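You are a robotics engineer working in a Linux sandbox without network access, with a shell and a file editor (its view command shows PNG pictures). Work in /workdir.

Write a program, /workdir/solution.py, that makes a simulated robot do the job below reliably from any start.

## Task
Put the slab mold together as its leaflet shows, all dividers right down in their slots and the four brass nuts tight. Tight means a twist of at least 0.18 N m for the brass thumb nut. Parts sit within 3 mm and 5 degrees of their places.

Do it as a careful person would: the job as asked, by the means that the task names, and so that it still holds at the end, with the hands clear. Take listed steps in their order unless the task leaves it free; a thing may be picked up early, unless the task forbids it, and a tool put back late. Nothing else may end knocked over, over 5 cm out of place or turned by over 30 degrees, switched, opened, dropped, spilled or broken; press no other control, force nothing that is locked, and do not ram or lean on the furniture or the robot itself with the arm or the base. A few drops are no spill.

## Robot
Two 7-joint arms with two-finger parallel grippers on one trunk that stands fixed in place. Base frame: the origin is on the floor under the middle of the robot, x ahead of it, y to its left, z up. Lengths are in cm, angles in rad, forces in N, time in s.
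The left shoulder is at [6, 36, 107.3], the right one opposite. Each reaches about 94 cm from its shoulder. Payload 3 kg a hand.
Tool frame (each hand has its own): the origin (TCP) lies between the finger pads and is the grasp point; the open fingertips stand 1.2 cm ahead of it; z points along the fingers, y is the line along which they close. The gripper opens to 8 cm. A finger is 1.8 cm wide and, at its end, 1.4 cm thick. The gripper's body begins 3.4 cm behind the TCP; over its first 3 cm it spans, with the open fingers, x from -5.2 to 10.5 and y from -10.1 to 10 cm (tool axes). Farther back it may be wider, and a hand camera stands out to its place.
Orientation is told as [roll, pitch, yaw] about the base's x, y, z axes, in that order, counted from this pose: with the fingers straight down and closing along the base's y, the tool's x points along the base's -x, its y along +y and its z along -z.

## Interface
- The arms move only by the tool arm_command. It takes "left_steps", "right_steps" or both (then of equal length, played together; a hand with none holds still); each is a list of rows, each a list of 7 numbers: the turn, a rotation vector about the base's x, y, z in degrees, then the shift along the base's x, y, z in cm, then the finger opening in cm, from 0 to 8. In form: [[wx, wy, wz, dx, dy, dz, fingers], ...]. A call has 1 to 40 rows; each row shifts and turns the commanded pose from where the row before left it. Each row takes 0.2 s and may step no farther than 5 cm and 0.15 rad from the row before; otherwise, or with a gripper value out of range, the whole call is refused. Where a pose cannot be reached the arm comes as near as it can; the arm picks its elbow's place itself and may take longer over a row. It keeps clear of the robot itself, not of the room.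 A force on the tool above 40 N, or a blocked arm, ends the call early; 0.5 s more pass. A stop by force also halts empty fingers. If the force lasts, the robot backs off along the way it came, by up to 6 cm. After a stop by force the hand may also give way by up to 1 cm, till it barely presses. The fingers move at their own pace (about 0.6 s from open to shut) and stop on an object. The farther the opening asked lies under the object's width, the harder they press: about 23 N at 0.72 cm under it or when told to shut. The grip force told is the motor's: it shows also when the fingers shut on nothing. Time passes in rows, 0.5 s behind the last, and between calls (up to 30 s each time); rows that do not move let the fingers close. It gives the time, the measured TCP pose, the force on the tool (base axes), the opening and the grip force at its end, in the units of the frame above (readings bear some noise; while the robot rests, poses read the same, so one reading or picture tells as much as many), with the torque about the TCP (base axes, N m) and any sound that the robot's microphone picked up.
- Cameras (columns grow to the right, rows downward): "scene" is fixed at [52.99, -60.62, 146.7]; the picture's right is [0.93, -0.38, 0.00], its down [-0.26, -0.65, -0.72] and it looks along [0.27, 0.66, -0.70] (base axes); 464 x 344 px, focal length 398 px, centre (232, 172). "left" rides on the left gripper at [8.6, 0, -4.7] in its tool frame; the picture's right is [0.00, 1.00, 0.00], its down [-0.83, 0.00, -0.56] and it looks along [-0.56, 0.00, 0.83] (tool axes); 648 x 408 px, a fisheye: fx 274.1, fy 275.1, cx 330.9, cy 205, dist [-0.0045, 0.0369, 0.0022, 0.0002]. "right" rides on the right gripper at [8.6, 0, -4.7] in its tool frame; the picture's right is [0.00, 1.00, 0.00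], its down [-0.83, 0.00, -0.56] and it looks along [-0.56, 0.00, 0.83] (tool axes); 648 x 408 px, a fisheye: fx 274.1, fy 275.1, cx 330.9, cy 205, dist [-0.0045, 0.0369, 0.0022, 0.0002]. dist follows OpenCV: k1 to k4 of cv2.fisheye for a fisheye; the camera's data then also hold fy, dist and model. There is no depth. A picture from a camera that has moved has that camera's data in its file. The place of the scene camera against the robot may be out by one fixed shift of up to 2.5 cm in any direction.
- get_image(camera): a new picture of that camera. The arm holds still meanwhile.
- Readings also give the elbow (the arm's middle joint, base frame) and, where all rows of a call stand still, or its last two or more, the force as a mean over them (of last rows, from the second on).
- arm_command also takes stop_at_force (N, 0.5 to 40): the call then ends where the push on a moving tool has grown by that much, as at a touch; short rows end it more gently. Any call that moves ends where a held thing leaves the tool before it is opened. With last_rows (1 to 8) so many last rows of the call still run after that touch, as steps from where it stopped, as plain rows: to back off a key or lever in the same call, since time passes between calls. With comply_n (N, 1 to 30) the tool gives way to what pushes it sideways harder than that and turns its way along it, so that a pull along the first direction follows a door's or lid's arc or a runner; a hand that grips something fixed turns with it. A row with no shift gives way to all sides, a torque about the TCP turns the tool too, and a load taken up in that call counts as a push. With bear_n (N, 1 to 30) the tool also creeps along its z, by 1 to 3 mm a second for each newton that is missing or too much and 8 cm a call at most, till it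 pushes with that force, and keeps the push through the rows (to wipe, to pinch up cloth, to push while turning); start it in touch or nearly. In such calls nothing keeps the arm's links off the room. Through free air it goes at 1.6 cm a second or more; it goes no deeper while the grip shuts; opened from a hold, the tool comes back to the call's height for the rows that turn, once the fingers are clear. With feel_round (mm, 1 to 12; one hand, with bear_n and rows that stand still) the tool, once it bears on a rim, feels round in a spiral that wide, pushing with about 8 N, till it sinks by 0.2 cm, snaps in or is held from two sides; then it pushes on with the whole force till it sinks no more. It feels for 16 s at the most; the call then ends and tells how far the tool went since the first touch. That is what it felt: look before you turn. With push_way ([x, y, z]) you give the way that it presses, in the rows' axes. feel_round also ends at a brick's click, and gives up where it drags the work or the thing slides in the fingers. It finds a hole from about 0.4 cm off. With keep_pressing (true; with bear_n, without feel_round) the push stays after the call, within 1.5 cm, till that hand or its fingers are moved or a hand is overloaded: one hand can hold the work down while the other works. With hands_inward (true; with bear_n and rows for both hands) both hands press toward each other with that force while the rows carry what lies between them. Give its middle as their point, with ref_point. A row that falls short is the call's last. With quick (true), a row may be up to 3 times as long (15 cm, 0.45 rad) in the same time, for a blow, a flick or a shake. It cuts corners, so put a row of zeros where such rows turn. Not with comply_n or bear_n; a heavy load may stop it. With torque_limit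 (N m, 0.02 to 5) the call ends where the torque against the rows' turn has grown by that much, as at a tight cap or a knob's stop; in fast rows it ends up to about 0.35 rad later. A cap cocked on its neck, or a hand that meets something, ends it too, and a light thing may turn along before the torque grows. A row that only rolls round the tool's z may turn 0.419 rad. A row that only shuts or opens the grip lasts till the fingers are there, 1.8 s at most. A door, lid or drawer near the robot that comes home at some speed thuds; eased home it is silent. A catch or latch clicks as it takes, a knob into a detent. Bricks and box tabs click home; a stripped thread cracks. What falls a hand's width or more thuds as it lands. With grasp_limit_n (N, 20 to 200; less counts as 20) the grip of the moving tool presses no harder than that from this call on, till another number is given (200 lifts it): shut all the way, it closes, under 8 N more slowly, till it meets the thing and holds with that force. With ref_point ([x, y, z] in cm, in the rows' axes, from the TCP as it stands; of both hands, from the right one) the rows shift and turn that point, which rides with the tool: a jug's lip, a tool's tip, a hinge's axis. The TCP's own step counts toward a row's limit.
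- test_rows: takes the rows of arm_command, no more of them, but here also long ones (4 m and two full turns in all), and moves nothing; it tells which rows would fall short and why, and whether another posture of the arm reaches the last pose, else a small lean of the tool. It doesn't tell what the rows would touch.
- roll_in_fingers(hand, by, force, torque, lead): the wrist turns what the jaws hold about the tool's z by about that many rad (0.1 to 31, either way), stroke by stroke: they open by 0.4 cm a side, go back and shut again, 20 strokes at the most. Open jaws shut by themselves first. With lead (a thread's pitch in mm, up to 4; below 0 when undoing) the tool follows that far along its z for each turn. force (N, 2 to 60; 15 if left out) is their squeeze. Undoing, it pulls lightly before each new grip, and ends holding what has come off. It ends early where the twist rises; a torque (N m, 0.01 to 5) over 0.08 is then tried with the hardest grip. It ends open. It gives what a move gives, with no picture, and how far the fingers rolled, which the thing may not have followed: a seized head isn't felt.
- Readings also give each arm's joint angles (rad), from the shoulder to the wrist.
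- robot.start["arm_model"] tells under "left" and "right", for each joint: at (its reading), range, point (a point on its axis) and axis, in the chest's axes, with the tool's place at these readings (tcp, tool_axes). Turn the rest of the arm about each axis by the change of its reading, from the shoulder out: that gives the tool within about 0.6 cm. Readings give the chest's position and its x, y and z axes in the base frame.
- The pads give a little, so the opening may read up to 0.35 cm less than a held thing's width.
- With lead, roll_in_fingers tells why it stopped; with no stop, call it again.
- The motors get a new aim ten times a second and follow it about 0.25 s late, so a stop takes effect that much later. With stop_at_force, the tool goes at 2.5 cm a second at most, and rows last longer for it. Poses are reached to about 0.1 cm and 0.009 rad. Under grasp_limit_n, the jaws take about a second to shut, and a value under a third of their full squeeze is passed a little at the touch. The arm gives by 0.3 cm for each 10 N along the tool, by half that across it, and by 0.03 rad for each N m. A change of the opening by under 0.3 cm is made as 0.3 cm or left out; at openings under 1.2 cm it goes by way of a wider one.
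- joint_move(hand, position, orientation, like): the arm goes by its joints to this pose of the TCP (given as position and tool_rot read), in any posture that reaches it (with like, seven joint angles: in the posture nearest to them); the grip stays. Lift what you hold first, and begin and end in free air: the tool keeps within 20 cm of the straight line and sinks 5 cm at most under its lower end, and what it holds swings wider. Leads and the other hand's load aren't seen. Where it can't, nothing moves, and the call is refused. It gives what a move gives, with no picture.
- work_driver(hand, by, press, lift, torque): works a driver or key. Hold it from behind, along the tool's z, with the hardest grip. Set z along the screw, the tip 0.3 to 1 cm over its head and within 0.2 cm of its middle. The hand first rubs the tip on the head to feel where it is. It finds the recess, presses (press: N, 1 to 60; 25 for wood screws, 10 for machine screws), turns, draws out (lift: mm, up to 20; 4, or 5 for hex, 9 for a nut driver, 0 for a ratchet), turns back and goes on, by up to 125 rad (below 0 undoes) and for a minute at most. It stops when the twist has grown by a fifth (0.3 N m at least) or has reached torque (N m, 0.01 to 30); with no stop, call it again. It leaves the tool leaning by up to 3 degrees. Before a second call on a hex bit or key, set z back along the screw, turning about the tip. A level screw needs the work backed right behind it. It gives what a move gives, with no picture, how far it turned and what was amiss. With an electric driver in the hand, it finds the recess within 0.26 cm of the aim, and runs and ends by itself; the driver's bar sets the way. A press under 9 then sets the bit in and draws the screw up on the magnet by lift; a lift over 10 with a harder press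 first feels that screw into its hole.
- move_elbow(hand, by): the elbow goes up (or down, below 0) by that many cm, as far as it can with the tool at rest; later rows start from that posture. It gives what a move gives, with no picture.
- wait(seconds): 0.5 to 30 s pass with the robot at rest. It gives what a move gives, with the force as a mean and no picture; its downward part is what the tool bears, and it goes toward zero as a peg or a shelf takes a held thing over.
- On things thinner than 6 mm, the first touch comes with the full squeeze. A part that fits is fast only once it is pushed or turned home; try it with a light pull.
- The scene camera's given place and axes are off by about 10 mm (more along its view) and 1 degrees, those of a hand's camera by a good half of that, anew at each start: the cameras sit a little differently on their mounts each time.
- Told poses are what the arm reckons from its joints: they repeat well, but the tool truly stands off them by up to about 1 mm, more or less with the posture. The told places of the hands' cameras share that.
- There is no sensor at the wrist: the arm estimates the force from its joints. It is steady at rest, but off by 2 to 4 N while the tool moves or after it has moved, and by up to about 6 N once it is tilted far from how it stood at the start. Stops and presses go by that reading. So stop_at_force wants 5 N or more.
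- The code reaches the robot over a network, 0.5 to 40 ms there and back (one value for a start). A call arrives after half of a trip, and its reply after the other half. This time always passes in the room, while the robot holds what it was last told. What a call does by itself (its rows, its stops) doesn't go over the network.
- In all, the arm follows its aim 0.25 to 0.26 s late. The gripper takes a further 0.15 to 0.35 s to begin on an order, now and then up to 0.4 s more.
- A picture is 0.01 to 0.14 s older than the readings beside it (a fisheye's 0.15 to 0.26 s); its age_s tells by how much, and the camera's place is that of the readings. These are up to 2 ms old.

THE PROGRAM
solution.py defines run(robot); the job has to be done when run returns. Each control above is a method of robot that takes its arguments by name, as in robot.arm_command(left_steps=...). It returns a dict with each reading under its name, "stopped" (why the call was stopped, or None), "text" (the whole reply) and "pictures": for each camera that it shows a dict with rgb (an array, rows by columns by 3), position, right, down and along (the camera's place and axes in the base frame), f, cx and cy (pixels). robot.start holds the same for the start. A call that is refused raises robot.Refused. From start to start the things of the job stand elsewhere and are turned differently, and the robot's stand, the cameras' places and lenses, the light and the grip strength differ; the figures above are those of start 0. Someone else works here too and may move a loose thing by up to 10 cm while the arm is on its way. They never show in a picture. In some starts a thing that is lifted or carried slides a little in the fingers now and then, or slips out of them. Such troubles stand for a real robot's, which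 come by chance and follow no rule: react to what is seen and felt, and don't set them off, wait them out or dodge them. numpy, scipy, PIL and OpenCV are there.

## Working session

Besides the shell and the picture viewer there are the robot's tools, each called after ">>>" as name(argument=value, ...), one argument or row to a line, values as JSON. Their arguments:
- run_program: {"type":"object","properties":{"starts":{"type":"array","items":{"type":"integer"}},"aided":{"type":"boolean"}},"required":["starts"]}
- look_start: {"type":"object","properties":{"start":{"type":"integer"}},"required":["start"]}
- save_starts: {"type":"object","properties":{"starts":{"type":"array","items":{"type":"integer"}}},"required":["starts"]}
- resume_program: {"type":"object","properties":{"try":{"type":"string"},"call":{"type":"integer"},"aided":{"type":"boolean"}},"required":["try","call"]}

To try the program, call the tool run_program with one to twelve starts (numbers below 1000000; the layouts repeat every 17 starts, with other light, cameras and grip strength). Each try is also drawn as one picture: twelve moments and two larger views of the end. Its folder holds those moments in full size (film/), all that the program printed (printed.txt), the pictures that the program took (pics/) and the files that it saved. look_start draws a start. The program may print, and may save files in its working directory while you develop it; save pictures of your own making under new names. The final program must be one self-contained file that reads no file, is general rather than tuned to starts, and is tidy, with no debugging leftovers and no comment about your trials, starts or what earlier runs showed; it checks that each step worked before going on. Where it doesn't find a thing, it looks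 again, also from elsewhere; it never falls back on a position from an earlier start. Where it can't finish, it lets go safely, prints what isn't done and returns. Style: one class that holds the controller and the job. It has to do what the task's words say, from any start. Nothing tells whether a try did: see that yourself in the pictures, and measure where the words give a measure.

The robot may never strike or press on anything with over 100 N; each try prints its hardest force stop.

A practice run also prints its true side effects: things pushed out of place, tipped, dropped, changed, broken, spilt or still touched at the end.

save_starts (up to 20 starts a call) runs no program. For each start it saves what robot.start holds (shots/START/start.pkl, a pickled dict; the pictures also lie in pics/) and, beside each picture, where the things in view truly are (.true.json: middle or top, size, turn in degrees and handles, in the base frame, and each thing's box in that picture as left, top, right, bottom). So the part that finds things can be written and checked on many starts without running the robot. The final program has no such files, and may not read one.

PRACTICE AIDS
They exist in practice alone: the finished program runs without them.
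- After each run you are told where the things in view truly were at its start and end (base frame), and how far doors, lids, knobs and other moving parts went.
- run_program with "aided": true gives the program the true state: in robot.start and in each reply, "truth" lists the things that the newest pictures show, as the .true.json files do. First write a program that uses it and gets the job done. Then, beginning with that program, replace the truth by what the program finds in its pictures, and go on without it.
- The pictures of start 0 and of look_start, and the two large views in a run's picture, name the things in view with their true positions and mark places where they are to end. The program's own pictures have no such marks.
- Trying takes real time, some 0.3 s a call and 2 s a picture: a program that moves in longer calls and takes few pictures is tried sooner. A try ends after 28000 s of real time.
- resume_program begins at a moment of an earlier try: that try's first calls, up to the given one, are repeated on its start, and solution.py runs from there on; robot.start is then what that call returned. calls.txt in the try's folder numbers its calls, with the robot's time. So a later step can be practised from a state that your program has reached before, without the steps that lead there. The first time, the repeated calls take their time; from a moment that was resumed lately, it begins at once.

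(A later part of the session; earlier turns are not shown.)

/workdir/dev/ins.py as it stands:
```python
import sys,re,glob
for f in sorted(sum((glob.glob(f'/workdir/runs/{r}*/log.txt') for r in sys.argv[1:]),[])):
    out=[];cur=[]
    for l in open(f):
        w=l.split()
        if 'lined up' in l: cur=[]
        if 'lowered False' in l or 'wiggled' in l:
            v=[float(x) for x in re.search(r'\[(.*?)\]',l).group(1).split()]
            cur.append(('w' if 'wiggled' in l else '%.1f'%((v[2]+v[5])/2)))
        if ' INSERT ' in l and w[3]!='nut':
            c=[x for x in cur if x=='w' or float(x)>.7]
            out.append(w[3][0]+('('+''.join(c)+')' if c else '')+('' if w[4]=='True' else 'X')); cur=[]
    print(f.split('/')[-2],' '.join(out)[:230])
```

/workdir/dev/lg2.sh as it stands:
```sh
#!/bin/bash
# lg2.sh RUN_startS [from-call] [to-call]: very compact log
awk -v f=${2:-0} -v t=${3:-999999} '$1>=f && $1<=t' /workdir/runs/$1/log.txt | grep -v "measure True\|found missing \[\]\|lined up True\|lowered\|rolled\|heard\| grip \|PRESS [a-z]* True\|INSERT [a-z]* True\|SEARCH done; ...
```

>>> run_program(
  starts=[51,52,53,54,55,56,57,58,59,60,61,62],
  aided=true,
)

```text
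start 51: the program ran to its end; ended at 2739 s after 1395 calls; force stops 0; side effects: none; picture: runs/021_start51/film.png
truly, at the start (base frame, cm): long mold wall middle [83.0, 24.2, 76.0], turned 3.0 degrees; short mold wall middle [63.7, -2.0, 76.0], turned 125.0 degrees; long divider middle [71.7, -11.4, 77.5], turned -3.0 degrees; long mold wall middle [81.7, 28.8, 76.0], turned -2.0 degrees; short mold wall middle [63.9, 18.6, 76.0], turned -67.0 degrees; long divider middle [71.5, -14.7, 77.5], turned -3.0 degrees; cross divider middle [71.3, -18.0, 77.5], turned -3.0 degrees; cross divider middle [71.1, -21.3, 77.5], turned -3.0 degrees; cross divider middle [70.9, -24.6, 77.5], turned -3.0 degrees; cross divider middle [70.7, -27.9, 77.5], turned -3.0 degrees; brass thumb nut middle [72.2, 40.0, 74.7], turned 162.0 degrees; brass thumb nut middle [65.7, 29.4, 74.7], turned 2.0 degrees; brass thumb nut middle [77.1, 35.8, 74.7], turned -150.0 degrees; brass thumb nut middle [85.8, 33.8, 74.7], turned 105.0 degrees; divider holder middle [71.2, -19.6, 74.9], turned -93.0 degrees; purple soap wedge middle [65.1, 45.8, 76.2], turned -179.0 degrees
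truly, at the end (base frame, cm): long mold wall middle [87.0, 7.0, 78.2], turned -90.0 degrees; short mold wall middle [80.2, -2.7, 78.2], turned -180.0 degrees; long divider middle [82.1, 7.0, 79.1], turned 90.0 degrees; long mold wall middle [73.0, 6.9, 78.2], turned 90.0 degrees; short mold wall middle [80.0, 16.5, 78.2], turned 0.0 degrees; long divider middle [78.0, 6.9, 79.1], turned 90.0 degrees; cross divider middle [80.1, 12.4, 79.1], turned 0.0 degrees; cross divider middle [80.1, 1.5, 79.1], turned 0.0 degrees; cross divider middle [80.1, 8.7, 79.1], turned 0.0 degrees; cross divider middle [80.1, 5.1, 79.1], turned 0.0 degrees; brass thumb nut middle [86.9, 18.2, 80.9], turned 152.0 degrees; brass thumb nut middle [73.1, -4.3, 80.9], turned -46.0 degrees; brass thumb nut middle [73.1, 18.1, 80.9], turned 154.0 degrees; brass thumb nut middle [86.9, -4.2, 80.9], turned 51.0 degrees; purple soap wedge middle [65.1, 45.8, 76.2], turned -179.0 degrees; purple soap wedge middle [64.7, 53.3, 76.2], turned 3.0 degrees
ALL DONE real 3734

start 52: the program ran to its end; ended at 3683 s after 1902 calls; force stops 0; side effects: none; picture: runs/021_start52/film.png
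truly, at the start (base frame, cm): long mold wall middle [82.5, 35.0, 76.0], turned 6.0 degrees; short mold wall middle [68.3, 9.8, 76.0], turned -82.0 degrees; long divider middle [73.3, -2.0, 77.5], turned -5.0 degrees; long mold wall middle [81.0, 40.3, 76.0], turned 0.0 degrees; short mold wall middle [64.3, 23.2, 76.0], turned 129.0 degrees; long divider middle [73.1, -5.3, 77.5], turned -5.0 degrees; cross divider middle [72.8, -8.6, 77.5], turned -5.0 degrees; cross divider middle [72.5, -11.9, 77.5], turned -5.0 degrees; cross divider middle [72.2, -15.1, 77.5], turned -5.0 degrees; cross divider middle [72.0, -18.4, 77.5], turned -5.0 degrees; brass thumb nut middle [61.3, 43.0, 74.7], turned -162.0 degrees; brass thumb nut middle [67.6, 46.6, 74.7], turned 176.0 degrees; brass thumb nut middle [76.3, 46.8, 74.7], turned 12.0 degrees; brass thumb nut middle [88.0, 50.7, 74.7], turned 25.0 degrees; purple soap wedge middle [65.1, 55.8, 76.2], turned -179.0 degrees; red soap peony middle [73.9, 57.9, 76.1], turned 50.0 degrees
truly, at the end (base frame, cm): long mold wall middle [73.0, 16.8, 78.2], turned 90.0 degrees; short mold wall middle [80.1, 26.4, 78.2], turned 0.0 degrees; long divider middle [78.1, 16.8, 79.1], turned -89.0 degrees; long mold wall middle [87.0, 16.9, 78.2], turned -90.0 degrees; short mold wall middle [80.3, 7.3, 78.2], turned -180.0 degrees; long divider middle [82.2, 16.8, 79.1], turned -89.0 degrees; cross divider middle [80.2, 11.4, 79.1], turned -180.0 degrees; cross divider middle [80.2, 15.0, 79.1], turned -180.0 degrees; cross divider middle [80.2, 18.6, 79.1], turned 0.0 degrees; cross divider middle [80.1, 22.3, 79.1], turned -180.0 degrees; brass thumb nut middle [73.2, 5.6, 80.9], turned 135.0 degrees; brass thumb nut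 middle [73.1, 28.0, 80.9], turned 122.0 degrees; brass thumb nut middle [86.9, 28.1, 80.9], turned -43.0 degrees; brass thumb nut middle [87.0, 5.7, 80.9], turned 172.0 degrees; purple soap wedge middle [65.1, 55.8, 76.2], turned -179.0 degrees; red soap peony middle [73.9, 57.9, 76.1], turned 50.0 degrees
ALL DONE real 4785

start 53: the program ran to its end; ended at 2249 s after 1015 calls; force stops 0; side effects: none; picture: runs/021_start53/film.png
truly, at the start (base frame, cm): long mold wall middle [80.1, 26.6, 76.0], turned 0.0 degrees; short mold wall middle [63.6, -6.6, 76.0], turned 64.0 degrees; long divider middle [78.0, -9.9, 77.5], turned 3.0 degrees; long mold wall middle [81.8, 30.3, 76.0], turned 0.0 degrees; short mold wall middle [63.0, 17.9, 76.0], turned 68.0 degrees; long divider middle [78.2, -13.2, 77.5], turned 3.0 degrees; cross divider middle [78.4, -16.5, 77.5], turned 3.0 degrees; cross divider middle [78.6, -19.8, 77.5], turned 3.0 degrees; cross divider middle [78.8, -23.0, 77.5], turned 3.0 degrees; cross divider middle [79.0, -26.3, 77.5], turned 3.0 degrees; brass thumb nut middle [66.3, 38.8, 74.7], turned 113.0 degrees; brass thumb nut middle [62.0, 33.9, 74.7], turned 78.0 degrees; brass thumb nut middle [84.1, 41.7, 74.7], turned -68.0 degrees; brass thumb nut middle [92.6, 39.2, 74.7], turned 148.0 degrees; purple soap wedge middle [65.1, 45.8, 76.2], turned -179.0 degrees; purple soap wedge middle [64.7, 53.3, 76.2], turned 3.0 degrees
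truly, at the end (base frame, cm): long mold wall middle [86.8, 6.9, 78.2], turned -90.0 degrees; short mold wall middle [79.8, 16.4, 78.2], turned 0.0 degrees; long divider middle [77.7, 6.8, 79.1], turned 90.0 degrees; long mold wall middle [72.9, 6.8, 78.2], turned 90.0 degrees; short mold wall middle [79.9, -2.8, 78.2], turned -179.0 degrees; long divider middle [81.8, 6.8, 79.1], turned 90.0 degrees; cross divider middle [79.8, 1.4, 79.1], turned 0.0 degrees; cross divider middle [79.8, 5.0, 79.1], turned 0.0 degrees; cross divider middle [79.8, 12.3, 79.1], turned 0.0 degrees; cross divider middle [79.8, 8.6, 79.1], turned 0.0 degrees; brass thumb nut middle [86.7, 18.0, 80.9], turned -80.0 degrees; brass thumb nut middle [72.9, 18.0, 80.9], turned 64.0 degrees; brass thumb nut middle [73.0, -4.4, 80.9], turned -79.0 degrees; brass thumb nut middle [86.8, -4.4, 80.9], turned 96.0 degrees; purple soap wedge middle [65.1, 45.8, 76.2], turned -179.0 degrees; purple soap wedge middle [64.7, 53.3, 76.2], turned 3.0 degrees
ALL DONE real 3261

start 54: the program ran to its end; ended at 9704 s after 2791 calls; force stops 0; side effects: none; picture: runs/021_start54/film.png
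truly, at the start (base frame, cm): long mold wall middle [70.4, 23.8, 76.0], turned -180.0 degrees; short mold wall middle [66.5, 0.9, 76.0], turned -86.0 degrees; long divider middle [80.1, -11.2, 77.5], turned 9.0 degrees; long mold wall middle [75.6, 30.4, 76.0], turned 8.0 degrees; short mold wall middle [67.6, -14.7, 76.0], turned -93.0 degrees; long divider middle [80.6, -14.5, 77.5], turned 9.0 degrees; cross divider middle [81.1, -17.7, 77.5], turned 9.0 degrees; cross divider middle [81.6, -21.0, 77.5], turned 9.0 degrees; cross divider middle [82.1, -24.3, 77.5], turned 9.0 degrees; cross divider middle [82.6, -27.5, 77.5], turned 9.0 degrees; brass thumb nut middle [59.5, 33.9, 74.7], turned 15.0 degrees; brass thumb nut middle [73.4, 38.4, 74.7], turned 10.0 degrees; brass thumb nut middle [84.0, 41.1, 74.7], turned -169.0 degrees; brass thumb nut middle [92.4, 26.0, 74.7], turned 174.0 degrees; divider holder middle [81.3, -19.4, 74.9], turned -81.0 degrees; purple soap wedge middle [65.1, 45.8, 76.2], turned -179.0 degrees
truly, at the end (base frame, cm): long mold wall middle [73.5, 6.2, 78.2], turned -89.0 degrees; short mold wall middle [66.2, 15.7, 78.2], turned 1.0 degrees; long divider middle [64.5, 6.1, 79.1], turned 92.0 degrees; long mold wall middle [59.6, 5.9, 78.2], turned 91.0 degrees; short mold wall middle [66.9, -3.5, 78.2], turned -178.0 degrees; long divider middle [68.6, 6.2, 79.1], turned -88.0 degrees; cross divider middle [66.6, 4.3, 79.1], turned 1.0 degrees; cross divider middle [66.7, 0.6, 79.1], turned 1.0 degrees; cross divider middle [66.3, 11.6, 79.1], turned 1.0 degrees; cross divider middle [66.4, 7.9, 79.1], turned 1.0 degrees; brass thumb nut middle [59.9, -5.4, 80.9], turned 174.0 degrees; brass thumb nut middle [73.7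, -5.1, 80.9], turned 28.0 degrees; purple soap wedge middle [65.1, 45.8, 76.2], turned -179.0 degrees; purple soap wedge middle [64.7, 53.3, 76.2], turned 3.0 degrees; red soap peony middle [73.9, 47.9, 76.1], turned 50.0 degrees; red soap peony middle [73.9, 54.5, 76.1], turned -20.0 degrees
nut 4 RuntimeError('a nut is not home') real 12704

start 55: the program ran to its end; ended at 3050 s after 1561 calls; force stops 0; side effects: none; picture: runs/021_start55/film.png
truly, at the start (base frame, cm): long mold wall middle [78.3, 24.2, 76.0], turned 4.0 degrees; short mold wall middle [65.5, 5.4, 76.0], turned -113.0 degrees; long divider middle [78.3, -12.7, 77.5], turned 1.0 degrees; long mold wall middle [84.4, 29.7, 76.0], turned -2.0 degrees; short mold wall middle [59.2, 19.6, 76.0], turned 85.0 degrees; long divider middle [78.3, -16.0, 77.5], turned 1.0 degrees; cross divider middle [78.4, -19.3, 77.5], turned 1.0 degrees; cross divider middle [78.4, -22.6, 77.5], turned 1.0 degrees; cross divider middle [78.4, -25.9, 77.5], turned 1.0 degrees; cross divider middle [78.5, -29.2, 77.5], turned 1.0 degrees; brass thumb nut middle [69.6, 35.3, 74.7], turned -112.0 degrees; brass thumb nut middle [64.1, 35.5, 74.7], turned 170.0 degrees; brass thumb nut middle [83.0, 38.0, 74.7], turned -151.0 degrees; brass thumb nut middle [92.4, 36.8, 74.7], turned -104.0 degrees; divider holder middle [78.4, -20.9, 74.9], turned -89.0 degrees; purple soap wedge middle [65.1, 45.8, 76.2], turned -179.0 degrees
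truly, at the end (base frame, cm): long mold wall middle [73.3, 6.8, 78.2], turned 89.0 degrees; short mold wall middle [80.3, 16.3, 78.2], turned -1.0 degrees; long divider middle [78.1, 6.8, 79.1], turned 89.0 degrees; long mold wall middle [87.2, 6.6, 78.2], turned -91.0 degrees; short mold wall middle [80.0, -2.9, 78.2], turned 179.0 degrees; long divider middle [82.2, 6.7, 79.1], turned 89.0 degrees; cross divider middle [80.2, 8.5, 79.1], turned -1.0 degrees; cross divider middle [80.0, 1.2, 79.1], turned -1.0 degrees; cross divider middle [80.2, 12.2, 79.1], turned -1.0 degrees; cross divider middle [80.1, 4.9, 79.1], turned -1.0 degrees; brass thumb nut middle [73.5, 17.9, 80.9], turned -163.0 degrees; brass thumb nut middle [73.2, -4.4, 80.9], turned 114.0 degrees; brass thumb nut middle [87.3, 17.8, 80.9], turned 109.0 degrees; brass thumb nut middle [87.0, -4.6, 80.9], turned -164.0 degrees; slab mold base middle [80.2, 6.7, 77.7], turned -91.0 degrees; divider holder middle [78.5, -18.5, 74.9], turned -91.0 degrees
putting the mold back RuntimeError('it does not succeed') real 4172

start 56: the program ran to its end; ended at 2939 s after 1394 calls; force stops 0; side effects: none; picture: runs/021_start56/film.png
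truly, at the start (base frame, cm): long mold wall middle [79.4, 23.2, 76.0], turned -4.0 degrees; short mold wall middle [65.6, -2.3, 76.0], turned 84.0 degrees; long divider middle [71.4, -12.2, 77.5], turned 4.0 degrees; long mold wall middle [78.1, 29.6, 76.0], turned -3.0 degrees; short mold wall middle [63.3, 13.7, 76.0], turned 58.0 degrees; long divider middle [71.6, -15.5, 77.5], turned 4.0 degrees; cross divider middle [71.9, -18.8, 77.5], turned 4.0 degrees; cross divider middle [72.1, -22.1, 77.5], turned 4.0 degrees; cross divider middle [72.3, -25.4, 77.5], turned 4.0 degrees; cross divider middle [72.5, -28.7, 77.5], turned 4.0 degrees; brass thumb nut middle [62.2, 34.0, 74.7], turned -159.0 degrees; brass thumb nut middle [74.0, 36.6, 74.7], turned 130.0 degrees; brass thumb nut middle [68.3, 36.1, 74.7], turned 111.0 degrees; brass thumb nut middle [93.6, 32.0, 74.7], turned 83.0 degrees; divider holder middle [72.0, -20.5, 74.9], turned -86.0 degrees; purple soap wedge middle [65.1, 45.8, 76.2], turned -179.0 degrees
truly, at the end (base frame, cm): long mold wall middle [58.9, 7.0, 78.2], turned 91.0 degrees; short mold wall middle [65.9, -2.6, 78.2], turned -179.0 degrees; long divider middle [67.8, 7.0, 79.1], turned 90.0 degrees; long mold wall middle [72.8, 7.1, 78.2], turned -89.0 degrees; short mold wall middle [65.8, 16.6, 78.2], turned 1.0 degrees; long divider middle [63.7, 7.0, 79.1], turned 90.0 degrees; cross divider middle [65.8, 12.5, 79.1], turned 1.0 degrees; cross divider middle [65.8, 5.2, 79.1], turned 1.0 degrees; cross divider middle [65.8, 8.9, 79.1], turned 1.0 degrees; cross divider middle [65.9, 1.5, 79.1], turned 1.0 degrees; brass thumb nut middle [59.1, -4.3, 80.9], turned 142.0 degrees; brass thumb nut middle [72.6, 18.3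, 80.9], turned 78.0 degrees; brass thumb nut middle [58.8, 18.1, 80.9], turned 49.0 degrees; brass thumb nut middle [98.3, 40.9, 74.7], turned 94.0 degrees; red soap peony middle [80.5, 54.5, 76.1], turned 120.0 degrees; big yellow soap peony middle [80.5, 61.1, 76.1], turned -90.0 degrees
nut 4 RuntimeError('a nut is out of reach') real 3909

start 57: the program ran to its end; ended at 4866 s after 2629 calls; force stops 0; side effects: none; picture: runs/021_start57/film.png
truly, at the start (base frame, cm): long mold wall middle [88.7, 23.4, 76.0], turned 2.0 degrees; short mold wall middle [60.5, -7.7, 76.0], turned -83.0 degrees; long divider middle [74.7, -11.7, 77.5], turned -15.0 degrees; long mold wall middle [87.7, 29.1, 76.0], turned -1.0 degrees; short mold wall middle [63.0, 10.9, 76.0], turned 96.0 degrees; long divider middle [73.9, -14.9, 77.5], turned -15.0 degrees; cross divider middle [73.0, -18.1, 77.5], turned -15.0 degrees; cross divider middle [72.2, -21.3, 77.5], turned -15.0 degrees; cross divider middle [71.4, -24.5, 77.5], turned -15.0 degrees; cross divider middle [70.6, -27.7, 77.5], turned -15.0 degrees; brass thumb nut middle [61.2, 38.0, 74.7], turned -29.0 degrees; brass thumb nut middle [72.7, 23.7, 74.7], turned -176.0 degrees; brass thumb nut middle [74.6, 39.7, 74.7], turned 70.0 degrees; brass thumb nut middle [71.8, 31.9, 74.7], turned 73.0 degrees; divider holder middle [72.6, -19.7, 74.9], turned -105.0 degrees; purple soap wedge middle [65.1, 45.8, 76.2], turned -179.0 degrees
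truly, at the end (base frame, cm): long mold wall middle [86.9, 6.6, 78.2], turned -91.0 degrees; short mold wall middle [80.2, 16.3, 78.2], turned -1.0 degrees; long divider middle [82.1, 6.7, 79.1], turned 89.0 degrees; long mold wall middle [73.1, 6.9, 78.2], turned 89.0 degrees; short mold wall middle [79.9, -2.8, 78.2], turned 179.0 degrees; long divider middle [78.0, 6.8, 79.1], turned 89.0 degrees; cross divider middle [80.0, 4.9, 79.1], turned -1.0 degrees; cross divider middle [80.1, 12.2, 79.1], turned -1.0 degrees; cross divider middle [80.1, 8.6, 79.1], turned -1.0 degrees; cross divider middle [80.0, 1.3, 79.1], turned -1.0 degrees; brass thumb nut middle [87.0, 17.9, 80.9], turned 18.0 degrees; brass thumb nut middle [86.8, -4.5, 80.9], turned 168.0 degrees; brass thumb nut middle [73.0, -4.4, 80.9], turned 2.0 degrees; brass thumb nut middle [73.2, 18.0, 80.9], turned 19.0 degrees; purple soap wedge middle [65.1, 45.8, 76.2], turned -179.0 degrees; red soap peony middle [73.9, 47.9, 76.1], turned 50.0 degrees
ALL DONE real 6034

start 58: the program ran to its end; ended at 2668 s after 1253 calls; force stops 0; side effects: none; picture: runs/021_start58/film.png
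truly, at the start (base frame, cm): long mold wall middle [81.9, 22.9, 76.0], turned 1.0 degrees; short mold wall middle [63.0, -10.8, 76.0], turned -106.0 degrees; long divider middle [83.3, -10.8, 77.5], turned 0.0 degrees; long mold wall middle [79.3, 27.0, 76.0], turned -1.0 degrees; short mold wall middle [64.6, 12.4, 76.0], turned -62.0 degrees; long divider middle [83.3, -14.1, 77.5], turned 0.0 degrees; cross divider middle [83.3, -17.4, 77.5], turned 0.0 degrees; cross divider middle [83.3, -20.7, 77.5], turned 0.0 degrees; cross divider middle [83.3, -24.0, 77.5], turned 0.0 degrees; cross divider middle [83.3, -27.3, 77.5], turned 0.0 degrees; brass thumb nut middle [62.2, 35.4, 74.7], turned -113.0 degrees; brass thumb nut middle [76.1, 38.3, 74.7], turned 97.0 degrees; brass thumb nut middle [86.2, 32.7, 74.7], turned -50.0 degrees; brass thumb nut middle [86.3, 39.7, 74.7], turned -177.0 degrees; purple soap wedge middle [65.1, 45.8, 76.2], turned -179.0 degrees; red soap peony middle [73.9, 47.9, 76.1], turned 50.0 degrees
truly, at the end (base frame, cm): long mold wall middle [86.9, 6.9, 78.2], turned -90.0 degrees; short mold wall middle [80.1, 16.4, 78.2], turned 0.0 degrees; long divider middle [82.1, 6.9, 79.1], turned 90.0 degrees; long mold wall middle [73.0, 6.8, 78.2], turned 90.0 degrees; short mold wall middle [80.1, -2.8, 78.2], turned -180.0 degrees; long divider middle [78.0, 6.8, 79.1], turned 90.0 degrees; cross divider middle [80.1, 12.3, 79.1], turned 0.0 degrees; cross divider middle [80.1, 8.7, 79.1], turned 0.0 degrees; cross divider middle [80.1, 5.0, 79.1], turned 0.0 degrees; cross divider middle [80.1, 1.4, 79.1], turned 0.0 degrees; brass thumb nut middle [73.0, 18.0, 80.9], turned -128.0 degrees; brass thumb nut middle [73.1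, -4.4, 80.9], turned 43.0 degrees; brass thumb nut middle [86.8, 18.0, 80.9], turned -98.0 degrees; brass thumb nut middle [86.9, -4.4, 80.9], turned 134.0 degrees; purple soap wedge middle [65.1, 45.8, 76.2], turned -179.0 degrees; purple soap wedge middle [64.7, 53.3, 76.2], turned 3.0 degrees
ALL DONE real 3647

start 59: the program ran to its end; ended at 2948 s after 1447 calls; force stops 0; side effects: none; picture: runs/021_start59/film.png
truly, at the start (base frame, cm): long mold wall middle [87.5, 25.7, 76.0], turned 1.0 degrees; short mold wall middle [67.3, -6.0, 76.0], turned 103.0 degrees; long divider middle [82.3, -9.3, 77.5], turned -1.0 degrees; long mold wall middle [81.0, 30.8, 76.0], turned 2.0 degrees; short mold wall middle [64.5, 14.4, 76.0], turned -135.0 degrees; long divider middle [82.3, -12.6, 77.5], turned -1.0 degrees; cross divider middle [82.2, -15.9, 77.5], turned -1.0 degrees; cross divider middle [82.2, -19.2, 77.5], turned -1.0 degrees; cross divider middle [82.1, -22.5, 77.5], turned -1.0 degrees; cross divider middle [82.1, -25.8, 77.5], turned -1.0 degrees; brass thumb nut middle [66.5, 39.1, 74.7], turned -163.0 degrees; brass thumb nut middle [63.0, 23.2, 74.7], turned 125.0 degrees; brass thumb nut middle [76.7, 39.5, 74.7], turned -11.0 degrees; brass thumb nut middle [90.9, 42.9, 74.7], turned -115.0 degrees; divider holder middle [82.2, -17.5, 74.9], turned -91.0 degrees; purple soap wedge middle [65.1, 45.8, 76.2], turned -179.0 degrees
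truly, at the end (base frame, cm): long mold wall middle [87.0, 6.7, 78.2], turned -91.0 degrees; short mold wall middle [80.1, -2.8, 78.2], turned 179.0 degrees; long divider middle [82.2, 6.8, 79.1], turned 90.0 degrees; long mold wall middle [73.1, 6.9, 78.2], turned 89.0 degrees; short mold wall middle [80.2, 16.4, 78.2], turned -1.0 degrees; long divider middle [78.1, 6.8, 79.1], turned 90.0 degrees; cross divider middle [80.1, 12.3, 79.1], turned -1.0 degrees; cross divider middle [80.1, 4.9, 79.1], turned -1.0 degrees; cross divider middle [80.1, 8.6, 79.1], turned -1.0 degrees; cross divider middle [80.0, 1.3, 79.1], turned -1.0 degrees; brass thumb nut middle [87.0, 18.0, 80.9], turned 3.0 degrees; brass thumb nut middle [73.2, 18.1, 80.9], turned 111.0 degrees; brass thumb nut middle [73.0, -4.3, 80.9], turned 169.0 degrees; brass thumb nut middle [86.8, -4.4, 80.9], turned -169.0 degrees; purple soap wedge middle [65.1, 45.8, 76.2], turned -179.0 degrees; purple soap wedge middle [64.7, 53.3, 76.2], turned 3.0 degrees
ALL DONE real 4021

start 60: the program ran to its end; ended at 3403 s after 1740 calls; force stops 1, the hardest at 40 N; side effects: none; picture: runs/021_start60/film.png
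truly, at the start (base frame, cm): long mold wall middle [79.1, 24.3, 76.0], turned 1.0 degrees; short mold wall middle [90.8, -21.3, 76.0], turned 84.0 degrees; long divider middle [75.5, -13.1, 77.5], turned 6.0 degrees; long mold wall middle [82.3, 29.0, 76.0], turned 5.0 degrees; short mold wall middle [66.0, 13.1, 76.0], turned 78.0 degrees; long divider middle [75.8, -16.3, 77.5], turned 6.0 degrees; cross divider middle [76.1, -19.6, 77.5], turned 6.0 degrees; cross divider middle [76.4, -22.9, 77.5], turned 6.0 degrees; cross divider middle [76.8, -26.2, 77.5], turned 6.0 degrees; cross divider middle [77.1, -29.5, 77.5], turned 6.0 degrees; brass thumb nut middle [65.6, 33.3, 74.7], turned -170.0 degrees; brass thumb nut middle [73.7, 34.4, 74.7], turned 154.0 degrees; brass thumb nut middle [81.4, 33.7, 74.7], turned -1.0 degrees; brass thumb nut middle [87.3, 40.3, 74.7], turned 75.0 degrees; purple soap wedge middle [65.1, 45.8, 76.2], turned -179.0 degrees; red soap peony middle [73.9, 47.9, 76.1], turned 50.0 degrees
truly, at the end (base frame, cm): long mold wall middle [86.6, 6.9, 78.2], turned -90.0 degrees; short mold wall middle [79.7, -2.7, 78.2], turned 180.0 degrees; long divider middle [81.7, 6.9, 79.1], turned 90.0 degrees; long mold wall middle [72.7, 7.0, 78.2], turned 90.0 degrees; short mold wall middle [79.7, 16.5, 78.2], turned 0.0 degrees; long divider middle [77.6, 6.9, 79.1], turned 90.0 degrees; cross divider middle [79.7, 1.4, 79.1], turned 0.0 degrees; cross divider middle [79.7, 5.1, 79.1], turned 0.0 degrees; cross divider middle [79.7, 8.7, 79.1], turned 0.0 degrees; cross divider middle [79.7, 12.4, 79.1], turned 0.0 degrees; brass thumb nut middle [72.7, -4.3, 80.9], turned 135.0 degrees; brass thumb nut middle [72.8, 18.1,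 80.9], turned 105.0 degrees; brass thumb nut middle [86.6, 18.0, 80.9], turned -41.0 degrees; brass thumb nut middle [86.5, -4.4, 80.9], turned 18.0 degrees; slab mold base middle [79.7, 6.8, 77.7], turned -90.0 degrees; divider holder middle [76.2, -20.5, 74.9], turned -86.0 degrees
putting the mold back RuntimeError('it does not succeed') real 4550

start 61: the program ran to its end; ended at 3242 s after 1285 calls; force stops 0; side effects: none; picture: runs/021_start61/film.png
truly, at the start (base frame, cm): long mold wall middle [84.0, 23.7, 76.0], turned -3.0 degrees; short mold wall middle [64.2, -5.2, 76.0], turned 34.0 degrees; long divider middle [74.6, -12.6, 77.5], turned 2.0 degrees; long mold wall middle [93.1, 38.9, 76.0], turned 63.0 degrees; short mold wall middle [63.6, 12.8, 76.0], turned -56.0 degrees; long divider middle [74.8, -15.9, 77.5], turned 2.0 degrees; cross divider middle [74.9, -19.2, 77.5], turned 2.0 degrees; cross divider middle [75.0, -22.5, 77.5], turned 2.0 degrees; cross divider middle [75.1, -25.8, 77.5], turned 2.0 degrees; cross divider middle [75.3, -29.1, 77.5], turned 2.0 degrees; brass thumb nut middle [62.9, 26.0, 74.7], turned 163.0 degrees; brass thumb nut middle [72.2, 35.9, 74.7], turned 37.0 degrees; brass thumb nut middle [76.4, 28.5, 74.7], turned -159.0 degrees; brass thumb nut middle [78.7, 34.4, 74.7], turned 9.0 degrees; purple soap wedge middle [65.1, 45.8, 76.2], turned -179.0 degrees; divider holder middle [74.9, -20.8, 74.9], turned -88.0 degrees
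truly, at the end (base frame, cm): long mold wall middle [73.1, 6.7, 78.2], turned 90.0 degrees; short mold wall middle [80.2, -3.0, 78.2], turned 180.0 degrees; long divider middle [82.3, 6.6, 79.1], turned 90.0 degrees; long mold wall middle [87.0, 6.6, 78.2], turned -90.0 degrees; short mold wall middle [80.3, 16.2, 78.2], turned 0.0 degrees; long divider middle [78.2, 6.7, 79.1], turned 90.0 degrees; cross divider middle [80.3, 8.5, 79.1], turned 0.0 degrees; cross divider middle [80.2, 4.8, 79.1], turned 0.0 degrees; cross divider middle [80.3, 12.1, 79.1], turned 0.0 degrees; cross divider middle [80.2, 1.2, 79.1], turned 0.0 degrees; brass thumb nut middle [73.3, 17.9, 80.9], turned 146.0 degrees; brass thumb nut middle [86.9, -4.6, 80.9], turned 16.0 degrees; brass thumb nut middle [73.1, -4.5, 80.9], turned 135.0 degrees; brass thumb nut middle [87.1, 17.8, 80.9], turned -46.0 degrees; purple soap wedge middle [65.1, 45.8, 76.2], turned -179.0 degrees; purple soap wedge middle [64.7, 53.3, 76.2], turned 3.0 degrees
ALL DONE real 4498

start 62: the program ran to its end; ended at 3303 s after 1336 calls; force stops 0; side effects: none; picture: runs/021_start62/film.png
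truly, at the start (base frame, cm): long mold wall middle [80.6, 25.0, 76.0], turned -9.0 degrees; short mold wall middle [66.3, -14.2, 76.0], turned 77.0 degrees; long divider middle [82.2, -11.9, 77.5], turned 13.0 degrees; long mold wall middle [79.2, 30.9, 76.0], turned -2.0 degrees; short mold wall middle [63.9, 18.8, 76.0], turned -84.0 degrees; long divider middle [83.0, -15.1, 77.5], turned 13.0 degrees; cross divider middle [83.7, -18.4, 77.5], turned 13.0 degrees; cross divider middle [84.4, -21.6, 77.5], turned 13.0 degrees; cross divider middle [85.2, -24.8, 77.5], turned 13.0 degrees; cross divider middle [85.9, -28.0, 77.5], turned 13.0 degrees; brass thumb nut middle [70.6, 36.3, 74.7], turned -2.0 degrees; brass thumb nut middle [75.3, 36.3, 74.7], turned -164.0 degrees; brass thumb nut middle [80.5, 36.8, 74.7], turned 86.0 degrees; brass thumb nut middle [92.3, 38.4, 74.7], turned 110.0 degrees; purple soap wedge middle [65.1, 45.8, 76.2], turned -179.0 degrees; divider holder middle [84.1, -20.0, 74.9], turned -77.0 degrees
truly, at the end (base frame, cm): long mold wall middle [86.9, 6.7, 78.2], turned -90.0 degrees; short mold wall middle [79.9, -2.8, 78.2], turned -180.0 degrees; long divider middle [77.9, 6.8, 79.1], turned 90.0 degrees; long mold wall middle [73.0, 6.8, 78.2], turned 90.0 degrees; short mold wall middle [79.9, 16.3, 78.2], turned 0.0 degrees; long divider middle [82.0, 6.7, 79.1], turned 90.0 degrees; cross divider middle [79.9, 8.6, 79.1], turned 0.0 degrees; cross divider middle [79.9, 12.2, 79.1], turned 0.0 degrees; cross divider middle [79.9, 4.9, 79.1], turned 0.0 degrees; cross divider middle [79.9, 1.3, 79.1], turned 0.0 degrees; brass thumb nut middle [86.8, 17.9, 80.9], turned -100.0 degrees; brass thumb nut middle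 [73.0, -4.5, 80.9], turned 136.0 degrees; brass thumb nut middle [73.0, 17.9, 80.9], turned 31.0 degrees; brass thumb nut middle [86.8, -4.5, 80.9], turned 55.0 degrees; red soap peony middle [73.9, 47.9, 76.1], turned 50.0 degrees; flower drying board middle [77.2, 54.5, 74.9], turned -90.0 degrees
ALL DONE real 4620
```

```bash
cd /workdir
for s in 51 53 58 59 62 61; do echo "== $s"; W=130 dev/lg2.sh 021_start$s | grep -v "=== STEP\|approach \|TIGHT True\|set down" | head -30; done; python dev/ins.py 021
```

```text
== 51
241   measure False long[left] m0.07 n117 [-0.10 0.02 0.20 0.14 -0.19 0.29] E[0.01 0.10 0.63] y-0.3 t1/0
241 UNSTEADY long 1.73
241 REGRIP
281 NOT ARRIVED left [73.28 6.82 78.87] [-0.05 -0.03 -0.75 -0.09 0.27 0.42] [0.152, 0.948, 0.318, 1.398, -0.255, 0.808, -1.052] [2
282 NOT ARRIVED left [73.28 6.82 78.87] [-0.04 -0.03 -0.75 0.03 0.27 0.42] [0.152, 0.949, 0.319, 1.396, -0.255, 0.812, -1.052] [2.
505 UNSTEADY yellow 0.29
505 REGRIP
615 STOP arm_command stopped in row 6 (right hand): the held thing left the tool; the commanded pose is now the measured one
804 STOP arm_command stopped in row 3 (left hand): it sank and bears again, or is held from two sides; the commanded pose is now t
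804 TEXT the left tool went since the first touch: [0.03, -0.09, -0.71]
817 STOP roll_in_fingers the twist at the wrist rose to the torque asked for
821 STOP roll_in_fingers the twist at the wrist rose to the torque asked for
862 TEXT the left tool went since the first touch: [-0.39, 0.32, -0.03]
875 STOP roll_in_fingers the twist at the wrist rose to the torque asked for
879 STOP roll_in_fingers the twist at the wrist rose to the torque asked for
924 STOP arm_command stopped in row 3 (left hand): it sank and bears again, or is held from two sides; the commanded pose is now t
924 TEXT the left tool went since the first touch: [0.07, 0.02, -0.01]
937 STOP roll_in_fingers the twist at the wrist rose to the torque asked for
941 STOP roll_in_fingers the twist at the wrist rose to the torque asked for
1013 STOP arm_command stopped in row 3 (left hand): it sank and bears again, or is held from two sides; the commanded pose is now 
1013 TEXT the left tool went since the first touch: [0.05, 0.22, -0.71]
1030 STOP roll_in_fingers the twist at the wrist rose to the torque asked for
1034 STOP roll_in_fingers the twist at the wrist rose to the torque asked for
1121 NOT ARRIVED left [72.89 6.79 79.75] [-0.39 -0.44 -0.29 0.12 0.22 0.55] [0.218, 0.927, 0.26, 1.396, -0.271, 0.853, -1.028] [-1
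1123 NOT ARRIVED left [72.44 6.41 81.54] [0.41 0.50 0.03 -0.12 0.06 -0.52] [0.209, 0.906, 0.264, 1.389, -0.264, 0.88, -1.03] [0.5,
1126 NOT ARRIVED left [72.44 6.41 83.04] [0.42 0.44 0.02 -0.00 0.06 -0.52] [0.206, 0.878, 0.269, 1.398, -0.258, 0.899, -1.031] [1.
1126 PRINT Trying again: the way to a long wall is blocked
1127 NOT ARRIVED left [72.44 6.41 84.54] [0.40 0.47 0.01 -0.00 0.06 -0.52] [0.204, 0.855, 0.274, 1.4, -0.255, 0.922, -1.035] [0.0,
1199   measure False base[T] m0.50 n0 [79.41 6.60 73.96 -0.03 0.02 89.41] E[0.01 -0.10 0.01] y0.4 t0/0
1216   measure False base[T] m0.50 n0 [79.67 6.68 73.96 -0.04 0.02 88.86] E[-0.03 -0.11 0.01] y-0.1 t0/0
== 53
127   measure False long[left] m0.09 n127 [0.00 0.00 0.00 0.00 0.00 0.00] E[0.08 -0.04 1.33] y0.3 t0/0
127 REGRIP
322 UNSTEADY short 1.12
322 REGRIP
451   measure False blue[right] m0.30 n134 [0.00 0.00 0.00 0.00 0.00 0.00] E[0.10 -0.04 1.24] y0.3 t0/0
451 REGRIP
589 NOT ARRIVED right [66.46 1.41 80.56] [0.02 0.00 -0.84 -0.00 -0.00 0.11] [0.522, 0.827, 0.04, 1.506, -0.037, 0.81, 0.569] [1.0,
590 NOT ARRIVED right [66.46 1.41 80.56] [0.01 0.00 -0.84 0.00 -0.00 0.00] [0.522, 0.827, 0.04, 1.506, -0.037, 0.81, 0.569] [1.9, 
638 NOT ARRIVED right [66.36 5.14 80.44] [-0.06 0.02 -0.81 0.29 0.11 0.00] [0.56, 0.894, 0.051, 1.389, -0.059, 0.859, 0.627] [-0.5
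639 NOT ARRIVED right [66.36 5.14 80.44] [-0.06 0.02 -0.81 0.40 0.11 -0.06] [0.56, 0.894, 0.051, 1.389, -0.059, 0.859, 0.627] [0.6
770 STOP arm_command stopped in row 3 (left hand): it sank and bears again, or is held from two sides; the commanded pose is now t
770 TEXT the left tool went since the first touch: [-0.15, -0.21, -0.71]
783 STOP roll_in_fingers the twist at the wrist rose to the torque asked for
787 STOP roll_in_fingers the twist at the wrist rose to the torque asked for
832 STOP arm_command stopped in row 3 (left hand): it sank and bears again, or is held from two sides; the commanded pose is now t
832 TEXT the left tool went since the first touch: [-0.19, 0.11, -0.01]
845 STOP roll_in_fingers the twist at the wrist rose to the torque asked for
849 STOP roll_in_fingers the twist at the wrist rose to the torque asked for
892 STOP arm_command stopped in row 3 (left hand): it sank and bears again, or is held from two sides; the commanded pose is now t
892 TEXT the left tool went since the first touch: [-0.21, -0.11, -0.72]
905 STOP roll_in_fingers the twist at the wrist rose to the torque asked for
909 STOP roll_in_fingers the twist at the wrist rose to the torque asked for
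973 STOP arm_command stopped in row 3 (left hand): it sank and bears again, or is held from two sides; the commanded pose is now t
973 TEXT the left tool went since the first touch: [-0.19, -0.15, -0.7]
986 STOP roll_in_fingers the twist at the wrist rose to the torque asked for
990 STOP roll_in_fingers the twist at the wrist rose to the torque asked for
1006   measure False base[T] m0.50 n0 [65.72 7.08 74.00 -0.01 -0.01 89.29] E[0.01 -0.02 0.05] y0.3 t0/0
1015 end ALL DONE
== 58
132 UNSTEADY long 1.78
132 REGRIP
182 NOT ARRIVED left [73.08 6.60 84.29] [-0.09 0.08 -0.62 0.12 0.26 0.06] [0.201, 0.864, 0.288, 1.374, -0.281, 0.946, -1.011] [-0.
183 NOT ARRIVED left [73.08 6.60 84.29] [-0.07 0.09 -0.62 0.12 0.26 0.06] [0.201, 0.864, 0.288, 1.374, -0.281, 0.948, -1.011] [-0.
248   measure False base[T] m0.43 n127 [79.94 6.65 73.97 0.04 -0.01 90.38] E[0.05 -0.06 0.02] y0.4 t0/0
619 STOP arm_command stopped in row 4 (right hand): the held thing left the tool; the commanded pose is now the measured one
844 STOP arm_command stopped in row 3 (left hand): it sank and bears again, or is held from two sides; the commanded pose is now t
844 TEXT the left tool went since the first touch: [-0.04, -0.34, -0.72]
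857 STOP roll_in_fingers the twist at the wrist rose to the torque asked for
861 STOP roll_in_fingers the twist at the wrist rose to the torque asked for
914 STOP arm_command stopped in row 3 (left hand): it sank and bears again, or is held from two sides; the commanded pose is now t
914 TEXT the left tool went since the first touch: [-0.25, -0.11, -0.73]
927 STOP roll_in_fingers the twist at the wrist rose to the torque asked for
931 STOP roll_in_fingers the twist at the wrist rose to the torque asked for
953   measure False nut[left] m0.29 n75 [0.00 0.00 0.00 0.00 0.00 0.00] E[-0.11 0.20 0.17] y-50.0 t0/0
999 STOP arm_command stopped in row 3 (left hand): it sank and bears again, or is held from two sides; the commanded pose is now t
999 TEXT the left tool went since the first touch: [-0.13, -0.28, -0.72]
1012 STOP roll_in_fingers the twist at the wrist rose to the torque asked for
1020 STOP roll_in_fingers the twist at the wrist rose to the torque asked for
1024 STOP roll_in_fingers the twist at the wrist rose to the torque asked for
1092 STOP arm_command stopped in row 3 (left hand): it sank and bears again, or is held from two sides; the commanded pose is now 
1092 TEXT the left tool went since the first touch: [-0.02, -0.06, -0.65]
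1105 STOP roll_in_fingers the twist at the wrist rose to the torque asked for
1109 STOP roll_in_fingers the twist at the wrist rose to the torque asked for
1162 NOT ARRIVED left [73.04 6.73 79.63] [-0.29 -0.52 -0.03 0.29 0.17 0.26] [0.222, 0.937, 0.255, 1.384, -0.269, 0.859, -1.021] [-
1176   measure False base[T] m0.50 n0 [79.49 6.61 74.00 -0.03 -0.01 89.70] E[-0.02 0.01 0.05] y-0.3 t0/0
1193   measure False base[T] m0.50 n0 [80.18 6.59 74.01 -0.01 -0.01 89.73] E[-0.02 -0.01 0.06] y-0.3 t0/0
1210   measure False base[T] m0.50 n0 [80.50 6.57 73.99 -0.02 -0.01 89.75] E[-0.01 0.07 0.04] y-0.3 t0/0
1227   measure False base[T] m0.50 n0 [80.53 6.62 74.01 -0.02 -0.02 89.47] E[0.03 0.02 0.06] y0.5 t0/0
1230 NOT ARRIVED left [73.03 6.72 79.59] [0.21 0.63 -0.08 -0.19 -0.37 0.13] [0.213, 0.958, 0.257, 1.346, -0.269, 0.864, -1.035] [6
== 59
530 NOT ARRIVED right [66.51 1.06 80.56] [-0.00 -0.02 -0.74 -0.23 0.11 0.00] [0.564, 0.824, -0.017, 1.513, 0.021, 0.805, 0.543] [0
531 NOT ARRIVED right [66.51 1.06 80.56] [-0.00 -0.02 -0.75 -0.23 0.11 0.00] [0.564, 0.824, -0.017, 1.515, 0.021, 0.805, 0.543] [1
722 STOP arm_command stopped in row 3 (left hand): it sank and bears again, or is held from two sides; the commanded pose is now t
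722 TEXT the left tool went since the first touch: [-0.08, -0.11, -0.71]
739 STOP roll_in_fingers the twist at the wrist rose to the torque asked for
743 STOP roll_in_fingers the twist at the wrist rose to the torque asked for
800 STOP arm_command stopped in row 3 (left hand): it sank and bears again, or is held from two sides; the commanded pose is now t
800 TEXT the left tool went since the first touch: [-0.15, 0.17, -0.71]
813 STOP roll_in_fingers the twist at the wrist rose to the torque asked for
817 STOP roll_in_fingers the twist at the wrist rose to the torque asked for
866 STOP arm_command stopped in row 3 (left hand): it sank and bears again, or is held from two sides; the commanded pose is now t
866 TEXT the left tool went since the first touch: [-0.27, -0.16, -0.72]
879 STOP roll_in_fingers the twist at the wrist rose to the torque asked for
887 STOP roll_in_fingers the twist at the wrist rose to the torque asked for
895 STOP roll_in_fingers the twist at the wrist rose to the torque asked for
899 STOP roll_in_fingers the twist at the wrist rose to the torque asked for
963 STOP arm_command stopped in row 3 (left hand): it sank and bears again, or is held from two sides; the commanded pose is now t
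963 TEXT the left tool went since the first touch: [-0.17, 0.04, -0.03]
976 STOP roll_in_fingers the twist at the wrist rose to the torque asked for
980 STOP roll_in_fingers the twist at the wrist rose to the torque asked for
1373 NOT ARRIVED left [73.09 6.75 79.66] [0.14 -0.47 -0.38 0.18 -0.13 0.37] [0.204, 0.927, 0.267, 1.398, -0.272, 0.853, -1.031] [-
1387   measure False base[T] m0.50 n0 [79.62 6.66 74.08 -0.01 -0.04 89.57] E[0.02 -0.04 0.13] y-0.4 t0/0
1404   measure False base[T] m0.50 n0 [80.22 6.68 74.07 0.00 -0.02 90.40] E[0.02 -0.02 0.12] y0.4 t0/0
1421   measure False base[T] m0.50 n0 [80.59 6.63 74.07 -0.00 -0.02 90.43] E[0.09 -0.07 0.12] y0.4 t0/0
1424 NOT ARRIVED left [73.08 6.78 79.67] [0.09 0.61 -0.04 -0.25 0.07 -0.20] [0.213, 0.96, 0.26, 1.34, -0.276, 0.869, -1.026] [6.9,
1447 end ALL DONE
== 62
474   measure False yellow[T] m0.29 n111 [86.23 -28.68 74.62 -1.32 -0.21 10.82] E[0.11 0.19 0.07] y-2.2 t6/1
501 NOT ARRIVED right [66.25 1.31 80.67] [-0.05 -0.00 -0.65 -0.33 0.29 -0.23] [0.642, 0.77, -0.087, 1.667, -0.056, 0.56, 0.627] [-
713 STOP arm_command stopped in row 3 (left hand): it sank and bears again, or is held from two sides; the commanded pose is now t
713 TEXT the left tool went since the first touch: [-0.05, -0.29, -0.72]
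726 STOP roll_in_fingers the twist at the wrist rose to the torque asked for
734 STOP roll_in_fingers the twist at the wrist rose to the torque asked for
742 STOP roll_in_fingers the twist at the wrist rose to the torque asked for
746 STOP roll_in_fingers the twist at the wrist rose to the torque asked for
799 STOP arm_command stopped in row 3 (left hand): it sank and bears again, or is held from two sides; the commanded pose is now t
799 TEXT the left tool went since the first touch: [-0.23, -0.12, -0.72]
816 STOP roll_in_fingers the twist at the wrist rose to the torque asked for
824 STOP roll_in_fingers the twist at the wrist rose to the torque asked for
832 STOP roll_in_fingers the twist at the wrist rose to the torque asked for
836 STOP roll_in_fingers the twist at the wrist rose to the torque asked for
881 STOP arm_command stopped in row 3 (left hand): it sank and bears again, or is held from two sides; the commanded pose is now t
881 TEXT the left tool went since the first touch: [-0.18, -0.18, -0.71]
894 STOP roll_in_fingers the twist at the wrist rose to the torque asked for
898 STOP roll_in_fingers the twist at the wrist rose to the torque asked for
960 STOP arm_command stopped in row 3 (left hand): it sank and bears again, or is held from two sides; the commanded pose is now t
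960 TEXT the left tool went since the first touch: [-0.09, -0.16, -0.71]
977 STOP roll_in_fingers the twist at the wrist rose to the torque asked for
993 STOP roll_in_fingers the twist at the wrist rose to the torque asked for
1001 STOP roll_in_fingers the twist at the wrist rose to the torque asked for
1005 STOP roll_in_fingers the twist at the wrist rose to the torque asked for
1021   measure False base[T] m0.50 n0 [65.17 6.55 74.06 -0.00 0.00 89.67] E[-0.03 0.05 0.11] y-0.3 t0/0
1174   measure False base[T] m0.82 n7 [79.52 6.71 74.06 -0.01 0.00 90.03] E[0.02 0.11 0.11] y0.0 t0/0
1191   measure False base[T] m0.50 n0 [79.47 6.70 74.06 -0.00 0.01 90.01] E[-0.03 0.10 0.11] y0.0 t0/0
1208   measure False base[T] m0.50 n0 [79.60 6.69 74.05 -0.00 -0.00 89.99] E[-0.00 0.09 0.10] y-0.0 t0/0
1242   measure False base[T] m0.85 n9 [79.53 6.69 74.06 -0.01 0.01 89.91] E[-0.06 0.09 0.11] y-0.1 t0/0
1245 NOT ARRIVED left [73.00 6.86 79.66] [0.07 -0.43 -0.47 0.12 0.20 0.06] [0.211, 0.922, 0.26, 1.4, -0.271, 0.855, -1.023] [-8.6,
== 61
726 STOP arm_command stopped in row 3 (left hand): it sank and bears again, or is held from two sides; the commanded pose is now t
726 TEXT the left tool went since the first touch: [-0.01, -0.17, -0.73]
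743 STOP roll_in_fingers the twist at the wrist rose to the torque asked for
751 STOP roll_in_fingers the twist at the wrist rose to the torque asked for
755 STOP roll_in_fingers the twist at the wrist rose to the torque asked for
798 STOP arm_command stopped in row 3 (left hand): it sank and bears again, or is held from two sides; the commanded pose is now t
798 TEXT the left tool went since the first touch: [-0.05, 0.0, -0.64]
819 STOP roll_in_fingers the twist at the wrist rose to the torque asked for
831 STOP roll_in_fingers the twist at the wrist rose to the torque asked for
843 STOP roll_in_fingers the twist at the wrist rose to the torque asked for
846 TIGHT False
851 PRINT Trying again: a nut is not home
919   measure False nut[B] m0.29 n95 [-11.11 6.86 6.13 -0.56 1.06 -135.00] E[0.02 0.08 -0.09] y136.0 t0/1
921 STOP roll_in_fingers the twist at the wrist rose to the torque asked for
925 STOP roll_in_fingers the twist at the wrist rose to the torque asked for
929 STOP roll_in_fingers the twist at the wrist rose to the torque asked for
976 STOP arm_command stopped in row 3 (left hand): it sank and bears again, or is held from two sides; the commanded pose is now t
976 TEXT the left tool went since the first touch: [-0.05, -0.15, -0.72]
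989 STOP roll_in_fingers the twist at the wrist rose to the torque asked for
997 STOP roll_in_fingers the twist at the wrist rose to the torque asked for
1001 STOP roll_in_fingers the twist at the wrist rose to the torque asked for
1027 STOP arm_command stopped in row 6 (left hand): the held thing left the tool; the commanded pose is now the measured one
1124 STOP arm_command stopped in row 3 (left hand): it sank and bears again, or is held from two sides; the commanded pose is now 
1124 TEXT the left tool went since the first touch: [-0.06, 0.01, -0.01]
1137 STOP roll_in_fingers the twist at the wrist rose to the torque asked for
1141 STOP roll_in_fingers the twist at the wrist rose to the torque asked for
1157   measure False base[T] m0.50 n0 [65.69 6.89 74.00 -0.01 -0.01 90.82] E[-0.01 -0.01 0.05] y-0.2 t0/0
1174   measure False base[T] m0.50 n0 [79.46 6.69 74.02 -0.01 -0.01 90.14] E[-0.04 -0.01 0.07] y0.1 t0/0
1191   measure False base[T] m0.50 n0 [79.40 6.66 74.02 -0.01 -0.00 90.16] E[-0.00 -0.04 0.07] y0.1 t0/0
1208   measure False base[T] m0.50 n0 [79.42 6.63 74.03 -0.01 -0.00 90.19] E[0.02 -0.07 0.08] y0.2 t0/0
021_start51 l l(w) s s b b y(w) y y y
021_start52 l l s s b b y(3.9w3.9w3.8w3.7)X y(w) y y y
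021_start53 l l s(w) s b b y(2.3w) y(2.2w) y y
021_start54 l(5.6w5.6w) l s s b b(w) y y y y
021_start55 l l s s b b y(2.2w) y y y
021_start56 l l s s b b y(2.2w) y y y
021_start57 l l s s(0.9) b b y(2.2w) y y y
021_start58 l(w) l s s b b y y y y
021_start59 l l s s b b y(2.2w) y y y
021_start60 l l s s b b y y y y
021_start61 l l(0.9) s s b b y y y y
021_start62 l(5.5w) l s s b b y(2.1w) y y y
```

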